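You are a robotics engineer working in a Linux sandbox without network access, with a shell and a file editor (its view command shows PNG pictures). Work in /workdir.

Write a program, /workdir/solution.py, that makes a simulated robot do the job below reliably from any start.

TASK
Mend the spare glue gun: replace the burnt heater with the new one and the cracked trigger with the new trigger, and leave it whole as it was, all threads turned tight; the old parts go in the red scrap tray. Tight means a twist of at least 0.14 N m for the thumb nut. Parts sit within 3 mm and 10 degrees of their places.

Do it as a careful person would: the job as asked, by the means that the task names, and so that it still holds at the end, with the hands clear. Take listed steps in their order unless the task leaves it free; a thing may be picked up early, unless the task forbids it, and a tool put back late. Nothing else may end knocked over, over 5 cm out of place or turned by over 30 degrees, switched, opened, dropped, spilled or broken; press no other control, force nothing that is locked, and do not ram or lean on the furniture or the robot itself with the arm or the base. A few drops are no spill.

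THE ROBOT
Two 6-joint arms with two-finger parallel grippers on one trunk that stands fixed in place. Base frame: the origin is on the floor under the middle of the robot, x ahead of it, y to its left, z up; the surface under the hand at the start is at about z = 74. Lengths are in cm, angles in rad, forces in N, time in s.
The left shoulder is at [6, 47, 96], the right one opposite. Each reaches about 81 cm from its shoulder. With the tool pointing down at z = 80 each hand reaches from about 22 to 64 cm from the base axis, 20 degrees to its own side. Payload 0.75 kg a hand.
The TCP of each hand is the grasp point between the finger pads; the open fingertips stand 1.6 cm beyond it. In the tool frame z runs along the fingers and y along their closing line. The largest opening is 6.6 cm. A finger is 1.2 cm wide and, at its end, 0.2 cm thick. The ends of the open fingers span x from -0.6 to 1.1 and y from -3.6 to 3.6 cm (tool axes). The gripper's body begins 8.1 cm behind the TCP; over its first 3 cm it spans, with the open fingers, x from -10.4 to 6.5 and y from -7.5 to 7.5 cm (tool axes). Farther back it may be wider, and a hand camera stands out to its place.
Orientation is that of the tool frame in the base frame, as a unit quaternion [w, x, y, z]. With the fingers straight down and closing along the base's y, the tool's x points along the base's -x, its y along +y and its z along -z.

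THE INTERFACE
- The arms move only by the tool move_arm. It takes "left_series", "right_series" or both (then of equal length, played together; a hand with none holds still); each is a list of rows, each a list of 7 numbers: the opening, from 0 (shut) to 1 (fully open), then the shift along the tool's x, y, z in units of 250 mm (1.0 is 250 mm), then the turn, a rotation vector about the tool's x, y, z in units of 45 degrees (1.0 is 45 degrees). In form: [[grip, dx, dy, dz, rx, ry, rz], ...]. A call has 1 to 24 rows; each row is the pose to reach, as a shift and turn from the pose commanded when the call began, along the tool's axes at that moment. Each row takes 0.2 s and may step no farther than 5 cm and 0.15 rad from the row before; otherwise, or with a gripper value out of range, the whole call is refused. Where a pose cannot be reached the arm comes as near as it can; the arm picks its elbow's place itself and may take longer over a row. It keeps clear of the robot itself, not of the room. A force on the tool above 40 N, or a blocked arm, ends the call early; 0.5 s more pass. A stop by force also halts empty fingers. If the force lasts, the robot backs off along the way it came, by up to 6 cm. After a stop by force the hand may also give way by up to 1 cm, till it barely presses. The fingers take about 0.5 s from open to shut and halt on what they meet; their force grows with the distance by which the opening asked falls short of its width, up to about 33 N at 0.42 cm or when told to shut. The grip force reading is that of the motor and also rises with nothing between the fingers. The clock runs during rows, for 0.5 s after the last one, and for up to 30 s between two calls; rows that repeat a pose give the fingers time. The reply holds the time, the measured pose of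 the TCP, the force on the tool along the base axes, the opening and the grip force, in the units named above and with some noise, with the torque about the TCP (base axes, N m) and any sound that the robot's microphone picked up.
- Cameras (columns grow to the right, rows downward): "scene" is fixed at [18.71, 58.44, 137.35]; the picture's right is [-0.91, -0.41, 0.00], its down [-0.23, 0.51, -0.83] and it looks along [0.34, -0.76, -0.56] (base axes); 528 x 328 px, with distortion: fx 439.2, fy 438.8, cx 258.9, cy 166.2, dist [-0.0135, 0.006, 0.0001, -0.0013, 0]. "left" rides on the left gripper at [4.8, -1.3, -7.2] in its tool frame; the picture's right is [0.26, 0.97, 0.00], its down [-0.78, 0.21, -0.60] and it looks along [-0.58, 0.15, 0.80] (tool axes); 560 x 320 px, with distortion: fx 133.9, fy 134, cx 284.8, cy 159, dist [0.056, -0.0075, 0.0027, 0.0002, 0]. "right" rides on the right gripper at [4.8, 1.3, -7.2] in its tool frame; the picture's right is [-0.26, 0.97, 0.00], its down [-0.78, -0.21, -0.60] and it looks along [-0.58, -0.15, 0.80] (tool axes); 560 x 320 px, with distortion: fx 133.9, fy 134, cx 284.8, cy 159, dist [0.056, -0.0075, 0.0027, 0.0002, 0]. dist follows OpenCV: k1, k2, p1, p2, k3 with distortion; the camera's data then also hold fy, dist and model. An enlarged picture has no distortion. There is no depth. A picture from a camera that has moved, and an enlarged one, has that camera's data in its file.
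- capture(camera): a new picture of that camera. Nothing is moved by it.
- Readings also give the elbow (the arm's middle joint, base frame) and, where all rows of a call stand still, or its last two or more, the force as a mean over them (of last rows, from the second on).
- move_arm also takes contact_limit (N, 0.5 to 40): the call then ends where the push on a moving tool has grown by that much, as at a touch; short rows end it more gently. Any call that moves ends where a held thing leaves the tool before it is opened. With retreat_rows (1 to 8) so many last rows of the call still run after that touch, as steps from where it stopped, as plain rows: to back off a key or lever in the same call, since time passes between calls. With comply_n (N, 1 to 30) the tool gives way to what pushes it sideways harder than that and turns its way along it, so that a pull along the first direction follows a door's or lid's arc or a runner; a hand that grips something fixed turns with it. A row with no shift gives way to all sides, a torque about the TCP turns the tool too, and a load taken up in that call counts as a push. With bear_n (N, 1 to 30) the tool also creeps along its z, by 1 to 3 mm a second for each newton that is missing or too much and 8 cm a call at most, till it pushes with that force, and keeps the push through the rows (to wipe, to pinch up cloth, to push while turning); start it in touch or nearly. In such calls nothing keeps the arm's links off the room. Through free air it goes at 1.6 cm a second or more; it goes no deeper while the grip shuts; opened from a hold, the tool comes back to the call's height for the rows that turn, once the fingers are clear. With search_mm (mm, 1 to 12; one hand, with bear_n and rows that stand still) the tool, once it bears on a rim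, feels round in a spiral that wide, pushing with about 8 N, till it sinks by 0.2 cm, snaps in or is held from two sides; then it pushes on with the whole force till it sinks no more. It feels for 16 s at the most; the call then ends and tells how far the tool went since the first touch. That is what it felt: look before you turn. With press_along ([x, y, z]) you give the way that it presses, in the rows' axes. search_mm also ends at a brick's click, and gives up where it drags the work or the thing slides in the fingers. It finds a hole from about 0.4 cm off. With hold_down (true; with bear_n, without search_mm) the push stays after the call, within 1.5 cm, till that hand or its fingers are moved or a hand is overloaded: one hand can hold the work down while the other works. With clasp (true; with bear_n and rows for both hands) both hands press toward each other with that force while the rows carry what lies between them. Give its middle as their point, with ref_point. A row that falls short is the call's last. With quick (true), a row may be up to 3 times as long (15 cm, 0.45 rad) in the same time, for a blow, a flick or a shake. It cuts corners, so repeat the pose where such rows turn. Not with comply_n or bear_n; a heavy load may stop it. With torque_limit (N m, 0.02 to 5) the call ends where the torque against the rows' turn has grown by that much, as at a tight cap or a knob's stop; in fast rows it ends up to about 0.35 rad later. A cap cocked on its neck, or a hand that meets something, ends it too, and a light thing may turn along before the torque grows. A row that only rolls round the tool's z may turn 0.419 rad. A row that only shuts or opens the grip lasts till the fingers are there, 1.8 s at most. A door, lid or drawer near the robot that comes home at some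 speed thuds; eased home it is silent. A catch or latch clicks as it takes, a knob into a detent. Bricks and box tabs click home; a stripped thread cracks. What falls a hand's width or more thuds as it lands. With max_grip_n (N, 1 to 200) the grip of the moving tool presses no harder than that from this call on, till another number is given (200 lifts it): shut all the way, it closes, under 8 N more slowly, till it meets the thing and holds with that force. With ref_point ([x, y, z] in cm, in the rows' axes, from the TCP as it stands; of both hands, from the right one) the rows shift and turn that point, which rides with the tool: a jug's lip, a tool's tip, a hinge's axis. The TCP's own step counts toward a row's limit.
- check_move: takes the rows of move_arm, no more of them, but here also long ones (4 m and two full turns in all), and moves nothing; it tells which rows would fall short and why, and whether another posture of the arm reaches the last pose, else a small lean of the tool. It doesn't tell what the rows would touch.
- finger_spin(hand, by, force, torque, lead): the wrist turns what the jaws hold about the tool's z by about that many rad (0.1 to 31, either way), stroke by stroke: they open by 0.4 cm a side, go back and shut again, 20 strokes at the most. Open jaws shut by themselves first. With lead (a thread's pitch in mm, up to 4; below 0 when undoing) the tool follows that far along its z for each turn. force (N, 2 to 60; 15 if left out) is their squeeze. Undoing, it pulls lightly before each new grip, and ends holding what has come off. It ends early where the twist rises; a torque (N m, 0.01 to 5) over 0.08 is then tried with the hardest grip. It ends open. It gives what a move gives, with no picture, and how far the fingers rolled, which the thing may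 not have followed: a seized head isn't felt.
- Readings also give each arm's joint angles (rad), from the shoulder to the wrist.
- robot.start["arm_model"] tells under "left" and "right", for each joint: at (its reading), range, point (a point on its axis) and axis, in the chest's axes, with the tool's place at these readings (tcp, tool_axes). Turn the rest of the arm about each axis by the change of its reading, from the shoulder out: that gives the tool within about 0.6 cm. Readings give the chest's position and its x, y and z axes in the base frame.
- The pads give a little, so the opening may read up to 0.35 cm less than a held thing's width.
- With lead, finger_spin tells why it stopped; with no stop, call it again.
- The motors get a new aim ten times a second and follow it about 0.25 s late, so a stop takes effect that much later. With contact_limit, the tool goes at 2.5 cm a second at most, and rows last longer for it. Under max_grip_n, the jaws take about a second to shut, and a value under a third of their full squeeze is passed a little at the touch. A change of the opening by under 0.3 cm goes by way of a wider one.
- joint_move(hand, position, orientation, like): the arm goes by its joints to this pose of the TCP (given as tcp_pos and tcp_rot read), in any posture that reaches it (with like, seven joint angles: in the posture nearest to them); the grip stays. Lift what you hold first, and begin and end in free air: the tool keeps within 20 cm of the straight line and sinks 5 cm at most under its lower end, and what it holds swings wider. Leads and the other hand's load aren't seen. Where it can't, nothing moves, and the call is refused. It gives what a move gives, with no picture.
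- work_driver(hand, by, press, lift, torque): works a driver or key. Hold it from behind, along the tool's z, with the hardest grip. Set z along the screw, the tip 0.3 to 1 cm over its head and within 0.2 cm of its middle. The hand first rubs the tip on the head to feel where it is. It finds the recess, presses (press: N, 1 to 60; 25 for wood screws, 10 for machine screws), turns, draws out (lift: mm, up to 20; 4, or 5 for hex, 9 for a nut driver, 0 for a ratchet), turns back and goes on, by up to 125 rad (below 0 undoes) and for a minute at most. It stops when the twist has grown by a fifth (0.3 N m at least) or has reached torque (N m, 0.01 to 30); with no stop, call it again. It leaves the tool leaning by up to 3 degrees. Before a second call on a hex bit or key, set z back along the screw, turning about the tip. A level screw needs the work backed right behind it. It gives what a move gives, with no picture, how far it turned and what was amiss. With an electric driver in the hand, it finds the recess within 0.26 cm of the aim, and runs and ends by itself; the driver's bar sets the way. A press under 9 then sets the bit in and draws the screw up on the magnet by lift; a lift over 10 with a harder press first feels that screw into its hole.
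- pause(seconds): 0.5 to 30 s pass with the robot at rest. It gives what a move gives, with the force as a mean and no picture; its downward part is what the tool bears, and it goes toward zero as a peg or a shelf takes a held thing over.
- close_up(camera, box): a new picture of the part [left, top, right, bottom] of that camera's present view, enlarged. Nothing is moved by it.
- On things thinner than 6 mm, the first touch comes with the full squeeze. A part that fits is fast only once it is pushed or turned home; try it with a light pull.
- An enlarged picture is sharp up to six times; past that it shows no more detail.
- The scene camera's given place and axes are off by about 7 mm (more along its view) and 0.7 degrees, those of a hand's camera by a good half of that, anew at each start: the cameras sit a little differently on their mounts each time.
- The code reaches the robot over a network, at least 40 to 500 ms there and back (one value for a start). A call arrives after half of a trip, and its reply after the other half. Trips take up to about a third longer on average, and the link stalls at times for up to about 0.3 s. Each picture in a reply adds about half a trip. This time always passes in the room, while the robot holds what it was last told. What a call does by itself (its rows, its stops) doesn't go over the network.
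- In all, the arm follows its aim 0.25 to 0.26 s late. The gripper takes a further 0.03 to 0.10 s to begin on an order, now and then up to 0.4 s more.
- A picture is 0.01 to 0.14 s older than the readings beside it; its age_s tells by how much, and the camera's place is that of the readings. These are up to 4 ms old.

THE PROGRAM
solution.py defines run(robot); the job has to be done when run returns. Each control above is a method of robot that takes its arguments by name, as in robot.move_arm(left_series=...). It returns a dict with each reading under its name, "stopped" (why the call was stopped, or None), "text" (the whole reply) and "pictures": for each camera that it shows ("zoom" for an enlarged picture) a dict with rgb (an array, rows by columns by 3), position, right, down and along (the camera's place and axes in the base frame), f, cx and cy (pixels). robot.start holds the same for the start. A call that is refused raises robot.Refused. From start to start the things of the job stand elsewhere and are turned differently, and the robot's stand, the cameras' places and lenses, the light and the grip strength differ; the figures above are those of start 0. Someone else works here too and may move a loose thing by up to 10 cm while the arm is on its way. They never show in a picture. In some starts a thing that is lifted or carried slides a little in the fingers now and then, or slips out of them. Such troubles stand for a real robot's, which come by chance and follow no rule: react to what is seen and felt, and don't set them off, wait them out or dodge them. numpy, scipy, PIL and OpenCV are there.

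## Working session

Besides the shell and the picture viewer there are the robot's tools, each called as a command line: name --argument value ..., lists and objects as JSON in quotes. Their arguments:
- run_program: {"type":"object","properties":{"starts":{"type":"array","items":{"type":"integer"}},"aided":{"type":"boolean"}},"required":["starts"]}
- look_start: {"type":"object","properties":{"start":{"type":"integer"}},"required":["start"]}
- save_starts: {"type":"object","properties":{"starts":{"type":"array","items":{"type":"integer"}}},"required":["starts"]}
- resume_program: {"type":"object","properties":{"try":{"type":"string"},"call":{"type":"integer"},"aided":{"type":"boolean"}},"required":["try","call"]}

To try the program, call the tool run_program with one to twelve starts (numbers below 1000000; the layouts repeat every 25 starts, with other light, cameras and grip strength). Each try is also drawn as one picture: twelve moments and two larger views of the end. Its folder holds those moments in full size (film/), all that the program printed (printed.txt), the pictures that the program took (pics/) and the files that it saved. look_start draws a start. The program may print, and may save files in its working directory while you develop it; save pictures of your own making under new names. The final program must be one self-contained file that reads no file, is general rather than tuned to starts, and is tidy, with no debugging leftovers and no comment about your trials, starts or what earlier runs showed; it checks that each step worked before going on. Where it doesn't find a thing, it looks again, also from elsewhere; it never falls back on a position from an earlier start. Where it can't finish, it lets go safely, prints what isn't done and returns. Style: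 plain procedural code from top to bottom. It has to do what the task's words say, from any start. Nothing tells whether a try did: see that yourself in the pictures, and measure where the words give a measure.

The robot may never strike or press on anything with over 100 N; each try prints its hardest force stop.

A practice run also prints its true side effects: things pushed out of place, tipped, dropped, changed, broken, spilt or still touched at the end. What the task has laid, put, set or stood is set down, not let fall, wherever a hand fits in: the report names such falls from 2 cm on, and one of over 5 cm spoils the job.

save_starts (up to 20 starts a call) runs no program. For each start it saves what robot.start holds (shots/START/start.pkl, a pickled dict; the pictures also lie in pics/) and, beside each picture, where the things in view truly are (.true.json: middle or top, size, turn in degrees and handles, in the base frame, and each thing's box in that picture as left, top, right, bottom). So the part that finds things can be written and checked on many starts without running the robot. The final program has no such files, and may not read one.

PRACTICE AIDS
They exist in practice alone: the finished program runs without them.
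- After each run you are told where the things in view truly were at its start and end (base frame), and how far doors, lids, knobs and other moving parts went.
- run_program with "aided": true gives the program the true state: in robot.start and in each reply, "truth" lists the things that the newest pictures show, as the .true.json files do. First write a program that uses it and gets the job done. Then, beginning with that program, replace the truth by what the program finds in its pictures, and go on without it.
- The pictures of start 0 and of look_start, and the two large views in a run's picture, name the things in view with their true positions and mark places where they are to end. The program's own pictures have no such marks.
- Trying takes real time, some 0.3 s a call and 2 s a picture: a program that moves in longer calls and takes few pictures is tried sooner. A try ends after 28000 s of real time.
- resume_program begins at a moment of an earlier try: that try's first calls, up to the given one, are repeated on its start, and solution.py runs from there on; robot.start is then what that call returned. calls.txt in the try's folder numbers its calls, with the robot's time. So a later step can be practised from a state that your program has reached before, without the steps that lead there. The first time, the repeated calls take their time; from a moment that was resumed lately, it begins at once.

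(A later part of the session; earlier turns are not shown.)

View /workdir/view/a.png

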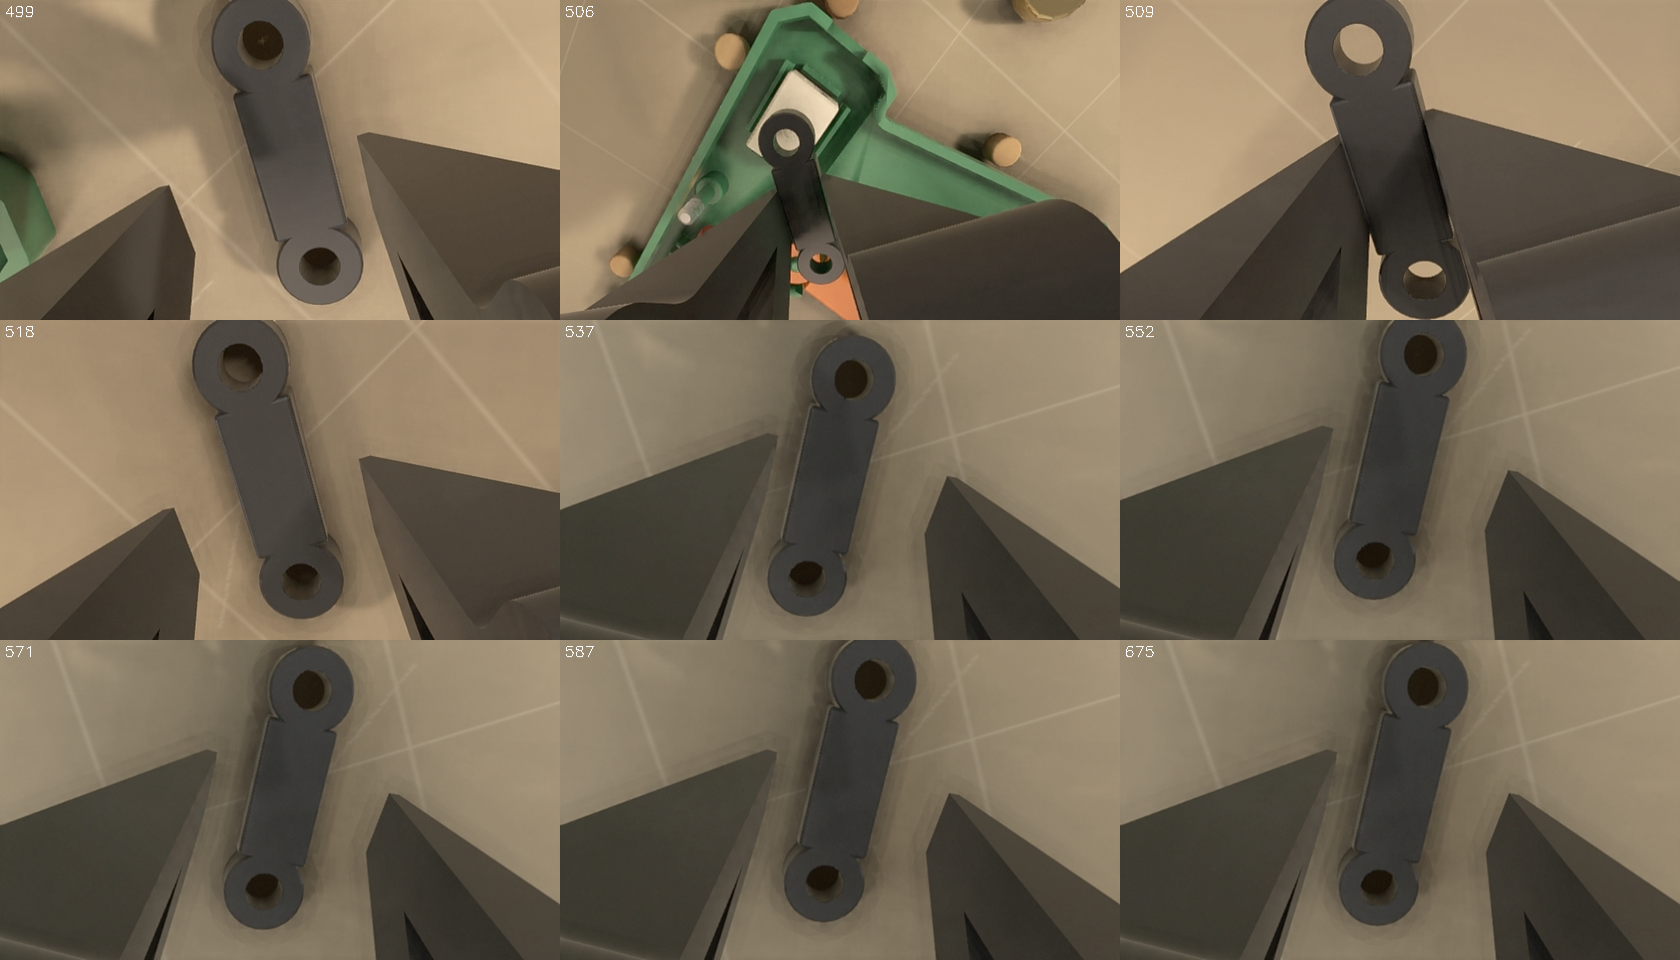

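```bash
cd /workdir; ls; ls runs | tail -20; wc -l src/*.py; cat src/f_carry.py
```

```text
__pycache__
pics
runs
shots
sol_v1.py
solution.py
src
src_bak_0840
src_bak_1250
start0
tools
view
038_start200
038_start201
038_start202
038_start203
038_start205
038_start206
038_start207
038_start208
039_start200
040_start230
040_start231
040_start233
040_start236
040_start239
041_start236
042_start240
042_start241
042_start242
042_start243
042_start244
  174 src/a_geom.py
  191 src/b_fit.py
   69 src/c_shapes.py
  381 src/d_arm.py
  290 src/e_see.py
  456 src/f_carry.py
  202 src/g_nuts.py
  122 src/h_job.py
 1885 total
# ---------------------------------------------------------------- planning a carry

LEANS = (0, 8, -8, 15, -15, 21, -21, 26, -26, 31, -31, 36, -36)
# By how much the fingers open wider than a thing, as a rule and where room is short; the tilt that tips a thing off its edge.
SPARE, NARROW = 1.3, 0.6
TOPPLE = 45
TRIES = 4
# How much room a grip leaves to the joints' ends and to other things: the usual share, and those to fall back on.
CARES = (1.0, 0.7, 0.3)


def grips_on(thing):
    """The poses that the tool may take on a thing, in the thing's axes, each with what speaks against it."""
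    grips = []
    for number, yaw in enumerate(thing["headings"]):
        for lean in LEANS:
            tips = np.add(thing["grip"], (0, 0, 0.4 * abs(np.sin(np.radians(lean)))))
            grips.append((pose(tips, tool_down(yaw, lean, yaw)) @ pose((-PAD, 0, -TIP)), 1.5 * number if thing["kind"] == "trigger" else 0))
    return grips


def choose_grip(thing):
    """Gives a thing its usual grip or, each time that the fingers found no room, the next of its spare ones. Returns whether it is a spare."""
    kind = KINDS[thing["kind"]]
    grips = [{}] + kind.get("spares", [])
    spare = grips[thing["cramped"] % len(grips)]
    thing.update({key: spare.get(key, kind[key]) for key in ("grip", "headings", "width")})
    return bool(spare)


def cost_of(hand):
    return 1.5 * hand["resting"] + 1.5 * (not hand["trued"])


def obstacles(job, *but):
    return np.vstack([apply(thing["pose"], thing["dots"]) for thing in known(job, *but)] + job["blocked"])


def clearance(job, tool, width, opening, dots):
    """How far the fingers, between two openings, and the gripper's body stay from the dots and the bench."""
    x, y, z = apply(inv(tool), dots).T
    up, y = np.clip(TIP - z, 0, 5.6), np.abs(y)
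    fingers = np.max([z - TIP, -0.16 - 0.36 * up - x, x - 0.84 - 0.2 * up, width / 2 - y, y - opening / 2 - 0.18 - 0.42 * up], 0)
    body = np.max([z + 8.1, -10.4 - x, x - 6.5, y - 7.5], 0)
    camera = np.max([z + 6.8, 2.5 - x, x - 7.2, y - 3.5], 0)
    corners = apply(tool, [(-10.4, 0, -8.1), (6.5, 7.5, -8.1), (6.5, -7.5, -8.1), (7.2, 0, -6.8)])
    return min(fingers.min(), body.min() - 0.4, camera.min() - 0.4, corners[:, 2].min() - job["floor"] - 0.6)


def strain(hand, job, tool, width, dots, care):
    """What speaks against a hand's gripping at this pose; None if it can't."""
    lean = 180 - tilt_of(tool)
    room = min(margin(hand, tool), margin(hand, raised(tool, 4.5))) if lean < 52 else -1
    if room < 0.04 * (care - 1):
        return None
    gap = clearance(job, tool, width, width + (SPARE if care == 1 else NARROW), dots)
    if gap < 0.2 * care - 0.12:
        return None
    behind = apply(inv(job["gun"]["pose"]) @ tool, level(rect(-10.4, 7.2, -7.5, 7.5), -8.1))
    over_leaflet = np.maximum(behind[:, 1] - 0.7 * behind[:, 2] - 16, 0) * (np.abs(behind[:, 0]) < 30)
    stretched = max(1.05 - posture(hand, tool)[2] + hand["offsets"][2], 0)
    return (lean / 22) ** 2 + 5 * stretched ** 2 + 8 * max(0.08 - room, 0) + 2 * max(0.25 - gap, 0) + 2 * over_leaflet.max()


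def holds_at(job, thing, M, choices, dots, care):
    """Those of the choices (cost, hand, grip) that work with the thing at pose M, cheapest first."""
    found = [(strain(hand, job, M @ grip, thing["width"], dots, care), cost, hand, grip) for cost, hand, grip in choices]
    return sorted([(more + cost, hand, grip) for more, cost, hand, grip in found if more is not None], key=lambda hold: hold[0])


def free_places(job, thing, anchor, room, gap, near, step=2.0):
    """Places (cost, anchor, pose in its axes) within a room where the thing would lie a gap clear of all else, nearest first."""
    (x, y, z), half = room
    others = apply(inv(anchor["pose"]), obstacles(job, thing, *([anchor] if anchor["kind"] == "tray" else [])))
    tree, dots = cKDTree(others[:, :2]), thing["dots"][np.unique(np.round(thing["dots"][:, :2] / 0.8), axis=0, return_index=True)[1]]
    middle = np.r_[middle_of(thing, np.eye(4))[:2], 0]
    spots = np.array([(x + a * step, y + b * step, z) for a in range(-int(half[0] / step), int(half[0] / step) + 1)
                      for b in range(-int(half[1] / step), int(half[1] / step) + 1)])
    places = []
    for yaw in range(0, 360, 30):
        turned = flat(yaw=yaw) @ pose(-middle)
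        points = spots[:, None] + apply(turned, dots)
        fits = (np.abs(points[..., :2] - (x, y)) < half).all((1, 2)) & (apply(anchor["pose"], points)[..., 0].min(1) > 24)
        gaps = tree.query(points[fits][..., :2], distance_upper_bound=gap + 1.5)[0].min(1, initial=gap + 1.5)
        places += [(0.1 * norm(apply(anchor["pose"], spot)[:2] - near[:2]) + 0.5 * (gap + 1.5 - g), anchor, pose(spot) @ turned)
                   for spot, g in zip(spots[fits], gaps) if g > gap]
    return sorted(places, key=lambda place: place[0])


def on_board(job, thing, near):
    return free_places(job, thing, job["gun"], BOARD_ROOM, 2.4, near)


def best_place(job, thing, holds, places, dots, care, onward=None):
    """The cheapest (cost, hand, grip, place) among the holds and the places, or None. onward: choices of which one has to work there too."""
    best = None
    for number, place in enumerate(places):
        M = place[1]["pose"] @ place[2]
        if best is not None and holds[0][0] + place[0] >= best[0] - 0.3:
            break
        useful = [hold for hold in holds if distance(hold[1], M[:3, 3]) < 75 and (best is None or hold[0] + place[0] < best[0])]
        thorough = number < 12 or number % 37 == 0
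        there = holds_at(job, thing, M, useful if thorough else useful[:4], dots, care)
        next_holds = [(0,)] if onward is None or not there else holds_at(job, thing, M, onward[:10], dots, care)
        if there and next_holds:
            cost = there[0][0] + place[0] + next_holds[0][0] - (onward[0][0] if onward else 0)
            if best is None or cost < best[0]:
                best = (cost, *there[0][1:], place)
    return best


def plan(job, thing, places):
    """The hand, the grip and the place for the thing's next carry, and whether that is one of the places or a stop on the way."""
    dots = obstacles(job, thing)
    choices = [(cost + cost_of(hand), hand, grip) for hand in job["hands"] for grip, cost in grips_on(thing)]
    holder = [hand for hand in job["hands"] if hand["holds"] is thing]
    for care in CARES:
        holds = [(0, holder[0], inv(thing["held"]))] if holder else holds_at(job, thing, thing["pose"], choices, dots, care)
        if not holds:
            continue
        best = best_place(job, thing, holds, places, dots, care)
        if best:
            return (*best[1:], True)
        for _, anchor, seat in places[::len(places) // 40 + 1]:
            onward = holds_at(job, thing, anchor["pose"] @ seat, choices, dots, care)
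            near = (thing["pose"][:3, 3] + (anchor["pose"] @ seat)[:3, 3]) / 2
            best = onward and best_place(job, thing, holds, on_board(job, thing, near), dots, care, onward)
            if best:
                return (*best[1:], False)
    thing["cramped"] += not holder
    raise Setback("the hands can't take the %s to its place" % thing["name"])


# ---------------------------------------------------------------- picking up and putting down

IN_PLACE = (0.3, 0.3, 0.05, 0.1, 0.1, 0.5)
IN_SEAT = (0.15, 0.15, 0.015, 0.2, 0.2, 3)
LYING = (0.5, 0.5, 0.05, 0.3, 0.3, 5)
AT_ANY_HEIGHT = (0.5, 0.5, 0.4, 0.3, 0.3, 5)
NUDGES = [(0, 0), (0, 0), (0.1, 0), (-0.1, 0), (0, 0.1), (0, -0.1), (0.2, 0), (-0.2, 0)]


def view_of(hand, *items):
    """A close picture of things (thing, pose), large ones only as far as they lie near the fingertips."""
    tips = apply(hand["at"], (0, 0, TIP))
    points = np.vstack([apply(M, thing["dots"][::5]) for thing, M in items])
    return close_view(hand, np.vstack([points[norm((points - tips)[:, :2], axis=1) < 8], around(tips - (0, 0, 1), 2.5)]))


def see_gun(job, pic):
    """Corrects the gun's pose. Returns whether it was seen."""
    gun = job["gun"]
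    (shape, others), guess = outside_of(job, gun), levelled(gun, gun["pose"])
    M, score = fit([pic], shape, guess, IN_PLACE, 0.4, 1, others)
    if score < SEEN:
        M, score = max((M, score), fit([pic], shape, guess, IN_PLACE, 2.0, 8, others), key=lambda t: t[1])
    if score > FAINT:
        shift(job, gun, M)
    print("   gun", ps(job["gun"]["pose"]), round(score, 2))  # DEV
    return score > FAINT


def see_thing(hand, job, thing):
    """Corrects the pose of a thing that lies under the hand. Returns whether it was seen there."""
    gun = job["gun"]
    pic = view_of(hand, (thing, thing["pose"]), *[(gun, gun["pose"])] * (thing["on"] is gun))
    if thing["on"] is gun and not see_gun(job, pic):
        return False
    shape, others = outside_of(job, thing)
    if tilt_of(thing["pose"]) > LEVEL:
        frame = pose(middle_of(thing))
        M, score = fit([pic], moved(shape, inv(frame) @ thing["pose"]), frame, (0.5, 0.5, 0.03, 3, 3, 5), 0.8, 6, others)
        thing["pose"] = M @ inv(frame) @ thing["pose"]
        print("   see askew", ps(thing["pose"]), round(score, 2))  # DEV
        return score > 0.8 * thing["seen"]
    if thing["on"] is gun:
        M, score = fit([pic], shape, thing["pose"], IN_SEAT, others=others)
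    else:
        M, score = fit([pic], shape, thing["pose"], LYING, 0.8, 6, others)
    level_pose, level_score = fit([pic], shape, M, AT_ANY_HEIGHT, others=others, reach=16)
    loose, loose_score = fit([pic], shape, M, ANYHOW, others=others, reach=16)
    print("   see", thing["name"], ps(inv(gun["pose"]) @ M), round(score, 2), "level", (inv(M) @ level_pose)[:3, 3].round(2), round(level_score, 2), "loose", ps(inv(M) @ loose), round(loose_score, 2))  # DEV
    if level_score > score + 0.08:
        M, score = level_pose, level_score
    if loose_score > score + 0.12 and (tilt_of(inv(M) @ loose) > 7 or score < thing["seen"]):
        M, score = loose, loose_score
    if score > thing["seen"]:
        shift(job, thing, M)
    return score > thing["seen"]


def see_load(hand, job, pic):
    """Corrects where the held thing sits in the fingers, if it shows. It can slide and swing between the pads, but hardly otherwise."""
    thing = hand["holds"]
    shape, others = outside_of(job, thing)
    guess, pads = pic["tool"] @ thing["held"], pic["tool"] @ pose((PAD, 0, TIP - 0.4))
    M, score = fit([pic], shape, guess, (0.15, 0.15, 0.02, 0.4, 0.4, 2), others=others)
    shape, play_in_pads = moved(shape, inv(pads) @ guess), (0.5, 0.2, 0.3, 1, 8, 3)
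    tries = [fit([pic], shape, pads, play_in_pads, others=others, reach=20)]
    if max(score, tries[0][1]) < 0.9 * thing["best score"]:
        tries += [fit([pic], shape, pads @ pose((0, 0, slide), rot([0, np.radians(swing), 0])), play_in_pads, 1.0, 4, others, 20)
                  for swing in (-25, -12, 0, 12, 25) for slide in (0, 0.5)]
    loose, loose_score = max(tries, key=lambda t: t[1])
    print("   load", ps(inv(guess) @ M), round(score, 2), "loose", ps(inv(pads) @ loose), round(loose_score, 2))  # DEV
    if loose_score > score + 0.08:
        M, score = loose @ inv(pads) @ guess, loose_score
    if score > 0.8 * thing["seen"]:
        thing["held"], thing["pose"], thing["best score"] = inv(pic["tool"]) @ M, M, max(score, 0.6)


def take_hold(hand, thing):
    """Notes that the shut fingers have a thing between them."""
    if not thing["width"] - 0.5 < hand["opening"] < thing["width"] + 0.3:
        raise Setback("the fingers didn't close on the %s" % thing["name"])
    thing["held"], thing["best score"] = inv(hand["at"]) @ thing["pose"], 0.6
    hand["holds"], thing["on"] = thing, None


def lift_out(hand, entry):
    """Lifts the load straight up and gently, till it is clear of its seat."""
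    start = hand["at"]
    for height in np.arange(0.4, entry + 1.6, 0.5):
        glide(hand, raised(start, height), free=False, straight=True)
        if hand["at"][2, 3] > start[2, 3] + entry + 0.2:
            return
    raise Setback("the %s sticks in its seat" % hand["holds"]["name"])


def opening_for(job, tool, width, dots):
    """How wide to open the fingers for a thing of some width, so that they don't spread against the dots."""
    return width + next((spare for spare in (SPARE, 0.95) if clearance(job, tool, width, width + spare, dots) > 0.07), NARROW)


def pick(hand, job, thing, grip, opening=None):
    top = apply(thing["pose"], thing["dots"])[:, 2].max()
    entry = thing["entry"] if thing["on"] is job["gun"] else 0
    rise(hand, job)
    ask_opening(hand, opening or opening_for(job, thing["pose"] @ grip, thing["width"], obstacles(job, thing)))
    travel(hand, at_height(hand, thing["pose"] @ grip, job["floor"] + CARRY + 0.4))
    glide(hand, at_height(hand, thing["pose"] @ grip, top + 1.2))
    if not see_thing(hand, job, thing):
        thing["lost"] = True
        raise Setback("the %s isn't where it was" % thing["name"])
    tool = thing["pose"] @ grip
    settle(hand, at_height(hand, tool, top + 0.5), 0.15, 0.35, 3)
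    glide(hand, raised(tool, 0.15), straight=True)
    if not settle(hand, tool, 0.1, 0.13, 5) and not settle(hand, tool, 0.25, 0.25, 2):
        thing["cramped"] += thing["on"] is None and hand["push"] > TOUCH
        raise Setback("the fingers don't get round the %s" % thing["name"])
    miss = (hand["at"] - tool)[:3, 3]  # DEV
    set_opening(hand, 0, max_grip_n=job["squeeze"])
    print("   gripped", thing["name"], hand["opening"], miss.round(2), (hand["at"] - tool)[:3, 3].round(2), hand["joints"].round(2))  # DEV
    if abs(miss_of(hand, tool)[1]) > 0.45:
        raise Setback("the fingers closed too high or too low on the %s" % thing["name"])
    thing["pose"] = pose(-(inv(hand["at"]) @ tool)[1, 3] * hand["at"][:3, 1]) @ thing["pose"]
    take_hold(hand, thing)
    if entry:
        lift_out(hand, entry)
    rise(hand, job, CARRY)


def lower(hand, goal, height):
    """Lowers the load from a height over its goal till it bears on something. Returns how far above the goal that is."""
    trace = [(hand["at"] - raised(goal, height))[:3, 3].round(2)]  # DEV
    while height > -0.9:
        height -= 0.4
        glide(hand, raised(goal, height), free=False, straight=True)
        trace.append(((hand["at"] - goal)[:3, 3].round(2).tolist(), hand["push"]))  # DEV
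        if miss_of(hand, goal)[1] > height + 0.15 and hand["push"] > TOUCH:
            break
    print("   lower", *trace)  # DEV
    return miss_of(hand, goal)[1]


def open_up(hand, job, width):
    """Opens the fingers from a thing of some width, but not so far that they spread against the gun's walls."""
    gun = job["gun"]
    opening = opening_for(job, raised(hand["at"], -0.15), width, np.zeros((1, 3)) if gun["lost"] else apply(gun["pose"], gun["dots"]))
    set_opening(hand, opening)
    if hand["opening"] < min(opening, FULL_OPENING) - 0.22:
        set_opening(hand, hand["opening"] - 0.35)


def let_go(hand, job, place):
    """Opens the fingers, lifts them clear and looks whether the thing lies at its place."""
    thing, (_, anchor, seat) = hand["holds"], place
    hand["holds"], thing["pose"], thing["cramped"] = None, anchor["pose"] @ seat, 0
    thing["on"] = anchor if seat[2, 3] > 0.1 else None
    open_up(hand, job, thing["width"])
    glide(hand, at_height(hand, hand["at"], apply(thing["pose"], thing["dots"])[:, 2].max() + 1.2), straight=True)
    if not see_thing(hand, job, thing):
        thing["lost"] = True
        raise Setback("the %s doesn't lie where it was put" % thing["name"])


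def tool_for(hand, job, place):
    """The tool's pose with which the held thing is at a place."""
    thing = hand["holds"]
    tool = place[1]["pose"] @ place[2] @ inv(thing["held"])
    if strain(hand, job, tool, thing["width"], obstacles(job, thing), -0.2) is None:
        raise Setback("the %s has shifted in the fingers" % thing["name"])
    return tool


def set_down(hand, job, thing, place):
    """Sets the held thing down on the board or in the tray."""
    _, anchor, seat = place
    travel(hand, at_height(hand, tool_for(hand, job, place), job["floor"] + CARRY))
    see_load(hand, job, view_of(hand, (thing, thing["pose"])))
    if anchor["kind"] == "tray":
        if refit(job, [close_view(hand, apply(anchor["pose"], anchor["dots"][::20]))], anchor, LYING, 1.0, 4) < SEEN:
            anchor["lost"] = True
            raise Setback("the tray isn't where it was")
    goal = tool_for(hand, job, place)
    for height in (2.2, 0.6):
        glide(hand, raised(goal, height), straight=True)
        if hand["push"] > TOUCH:
            break
    if lower(hand, goal, height) > (1.0 if anchor["kind"] == "tray" else 0.55):
        if anchor["kind"] == "tray":
            anchor["lost"] = True
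        else:
            job["blocked"].append(apply(anchor["pose"] @ seat, thing["dots"]))
        raise Setback("something lies where the %s was to go" % thing["name"])
    let_go(hand, job, place)


def aside(hand, job, tool):
    """A pose near the given one from which the camera sees past the load to the most of the gun."""
    gun, thing = job["gun"], hand["holds"]

    def sight(M):
        pic = {**hand["lens"], "f": 400.0, "fy": 400.0, "cx": 1000, "cy": 1000, "rgb": np.zeros((2000, 2000, 1), np.uint8), "dist": np.zeros(5)}
        V = inv(M @ hand["mount"])
        blockers = [apply(V @ M, finger_triangles(hand["opening"])), apply(V @ M @ thing["held"], thing["shape"]["tris"])]
        return len(edge_samples(pic, gun["shape"], V @ gun["pose"], blockers)[0]) * (margin(hand, M) > 0)

    return max([pose(6 * heading(way)) @ tool for way in range(0, 360, 45)], key=sight)


def look_at_seat(hand, job, with_gun=True):
    """Corrects where the load sits in the fingers and where the gun lies under it."""
    gun, thing = job["gun"], hand["holds"]
    pic = view_of(hand, (thing, thing["pose"]), (gun, gun["pose"]))
    see_load(hand, job, pic)
    if with_gun and not see_gun(job, pic):
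        raise Setback("the gun doesn't show under the %s" % thing["name"])


def fit_in(hand, job, thing, place):
    """Lowers the held thing into its seat in the gun; where it lands on the rim, looks again and tries a little to the side.

    A shallow seat is told from its rim by a touch beside it."""
    entry, hides_gun, nudges, heights = thing["entry"], thing["kind"] == "cover", list(NUDGES), []
    above = at_height(hand, raised(tool_for(hand, job, place), entry + 0.6), job["floor"] + CARRY + 0.8 * hides_gun)
    if hides_gun:
        rise(hand, job, CARRY + 0.8)
    travel(hand, aside(hand, job, above) if hides_gun else above)
    look_at_seat(hand, job)
    if hides_gun:
        move(hand, at_height(hand, tool_for(hand, job, place), job["floor"] + CARRY + 0.8), 1.5)
    glide(hand, at_height(hand, raised(tool_for(hand, job, place), entry + 0.6), job["floor"] + CARRY - 0.2))
    while nudges:
        settle(hand, raised(tool_for(hand, job, place), entry + 0.5), 0.15, 0.25, 2)
        look_at_seat(hand, job, not hides_gun)
        goal = tool_for(hand, job, place)
        goal = pose(goal[:3, :2] @ nudges.pop(0) * (1, 1, 0)) @ goal
        settle(hand, raised(goal, entry + 0.25), 0.05, 0.2, 6)
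        height = lower(hand, goal, entry + 0.25)
        if height < min(0.3, max([entry - 0.5] + [earlier - 0.22 for earlier in heights])):
            return let_go(hand, job, place)
        if height < 0.3 and not heights:
            nudges.insert(0, (0, 0.35))
        heights.append(height)
        lift_out(hand, goal[2, 3] + entry - hand["at"][2, 3])
    raise Setback("the %s doesn't go into its seat" % thing["name"])


def rough_grips(thing):
    """For a thing that lies askew: grips across it with the pads upright, the width between them,
    and the pose over level ground in which to let it go so that it comes to lie flat."""
    M = thing["pose"]
    lengthwise = heading(min(thing["headings"], key=lambda yaw: abs(M[2, :3] @ heading(yaw))))
    along = M[:3, :3] @ lengthwise
    frame = flat(*apply(M, thing["grip"])[:2], 0, np.degrees(np.arctan2(along[1], along[0])))
    points = apply(inv(frame) @ M, thing["dots"])
    _, y, z = points[np.abs(points[:, 0]) < 0.7].T
    flanks = min(z[y < y.min() + 0.15].max(), z[y > y.max() - 0.15].max())
    tips = np.array([0, (y.min() + y.max()) / 2, np.clip(flanks - 0.6, z.min() + 0.35, (z.min() + z.max()) / 2 + 0.1)])
    grips = [inv(M) @ frame @ pose(tips + (0, 0, 0.4 * abs(np.sin(np.radians(lean)))), tool_down(yaw, lean, 0)) @ pose((-PAD, 0, -TIP))
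             for yaw in (0, 180) for lean in LEANS]
    roll = np.degrees(turn_between(np.cross(along, frame[:3, 1]), M[:3, 2], along))
    leaning = about(middle_of(thing, np.eye(4)), rot(lengthwise * np.radians(roll - TOPPLE * np.sign(roll) * (abs(roll) > 50))))
    return grips, np.ptp(y) + 0.1, raised(leaning, -apply(leaning, thing["dots"])[:, 2].min())


def lay_flat(job, thing):
    """Takes up a thing that lies askew and lets it down on the board; one that stood on edge is tipped past its balance."""
    grips, thing["width"], leaning = rough_grips(thing)
    dots, places = obstacles(job, thing), [(cost, anchor, seat @ leaning) for cost, anchor, seat in on_board(job, thing, thing["pose"][:3, 3])]
    choices, best = [(cost_of(hand), hand, grip) for hand in job["hands"] for grip in grips], None
    for care in CARES:
        holds = holds_at(job, thing, thing["pose"], choices, dots, care)
        best = best or holds and best_place(job, thing, holds, places, dots, care)
    if not best:
        raise Trouble("no hand gets a grip on the %s as it lies" % thing["name"])
    _, hand, grip, (_, anchor, seat) = best
    print("  lay flat", thing["name"], hand["name"], thing["width"], ps(thing["pose"] @ grip), ps(anchor["pose"] @ seat @ grip))  # DEV
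    take_turn(hand, job)
    pick(hand, job, thing, grip, thing["width"] + NARROW)
    goal = anchor["pose"] @ seat @ inv(thing["held"])
    travel(hand, at_height(hand, goal, job["floor"] + CARRY))
    glide(hand, raised(goal, 1.8), straight=True)
    lower(hand, goal, 1.8)
    glide(hand, raised(hand["at"], 0.1), free=False)
    hand["holds"], thing["lost"], thing["cramped"] = None, True, 0
    set_opening(hand, hand["opening"] + NARROW + 0.1)
    move(hand, hand["at"] @ pose((0, 0, -3)), 1.0)


def sits_at(thing, place):
    """Whether a thing lies as it would at a place, give or take the play of its seat."""
    D = inv(place[1]["pose"] @ place[2]) @ thing["pose"]
    off = middle_of(thing, D) - middle_of(thing, np.eye(4))
    return norm(off[:2]) < 0.3 and off[2] < 0.3 and tilt_of(D) < 7 and (abs(yaw_of(D)) < 7 or thing["kind"] == "nut")


def bring(job, thing, places):
    """Takes a thing to one of the places that places() lists, by way of a stop on the board if need be."""
    for _ in range(3 * TRIES):
        try:
            if thing["lost"]:
                find(job, thing)
                if thing["kind"] == "nut" and any(sits_at(thing, place) for place in places()[:1]):
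                    return
            held = any(hand["holds"] is thing for hand in job["hands"])
            if tilt_of(thing["pose"]) > ASKEW and not held:
                lay_flat(job, thing)
                continue
            spare = choose_grip(thing)
            hand, grip, place, arrives = plan(job, thing, on_board(job, thing, thing["pose"][:3, 3]) if spare else places())
            print("  plan", thing["name"], hand["name"], ps(thing["pose"] @ grip), ps(place[1]["pose"] @ place[2]), arrives, spare, job_clock(job))  # DEV
            take_turn(hand, job)
            if not held:
                pick(hand, job, thing, grip)
            rise(hand, job, CARRY)
            snug = place[1] is job["gun"] and place[2][2, 3] > 0.1
            (fit_in if snug else set_down)(hand, job, thing, place)
            if snug and not sits_at(thing, place):
                raise Setback("the %s doesn't sit right" % thing["name"])
            if arrives and not spare:
                return
        except Setback as setback:
            print("Again:", setback)
            free_hands(job)
    raise Trouble("the %s didn't get to its place" % thing["name"])
```

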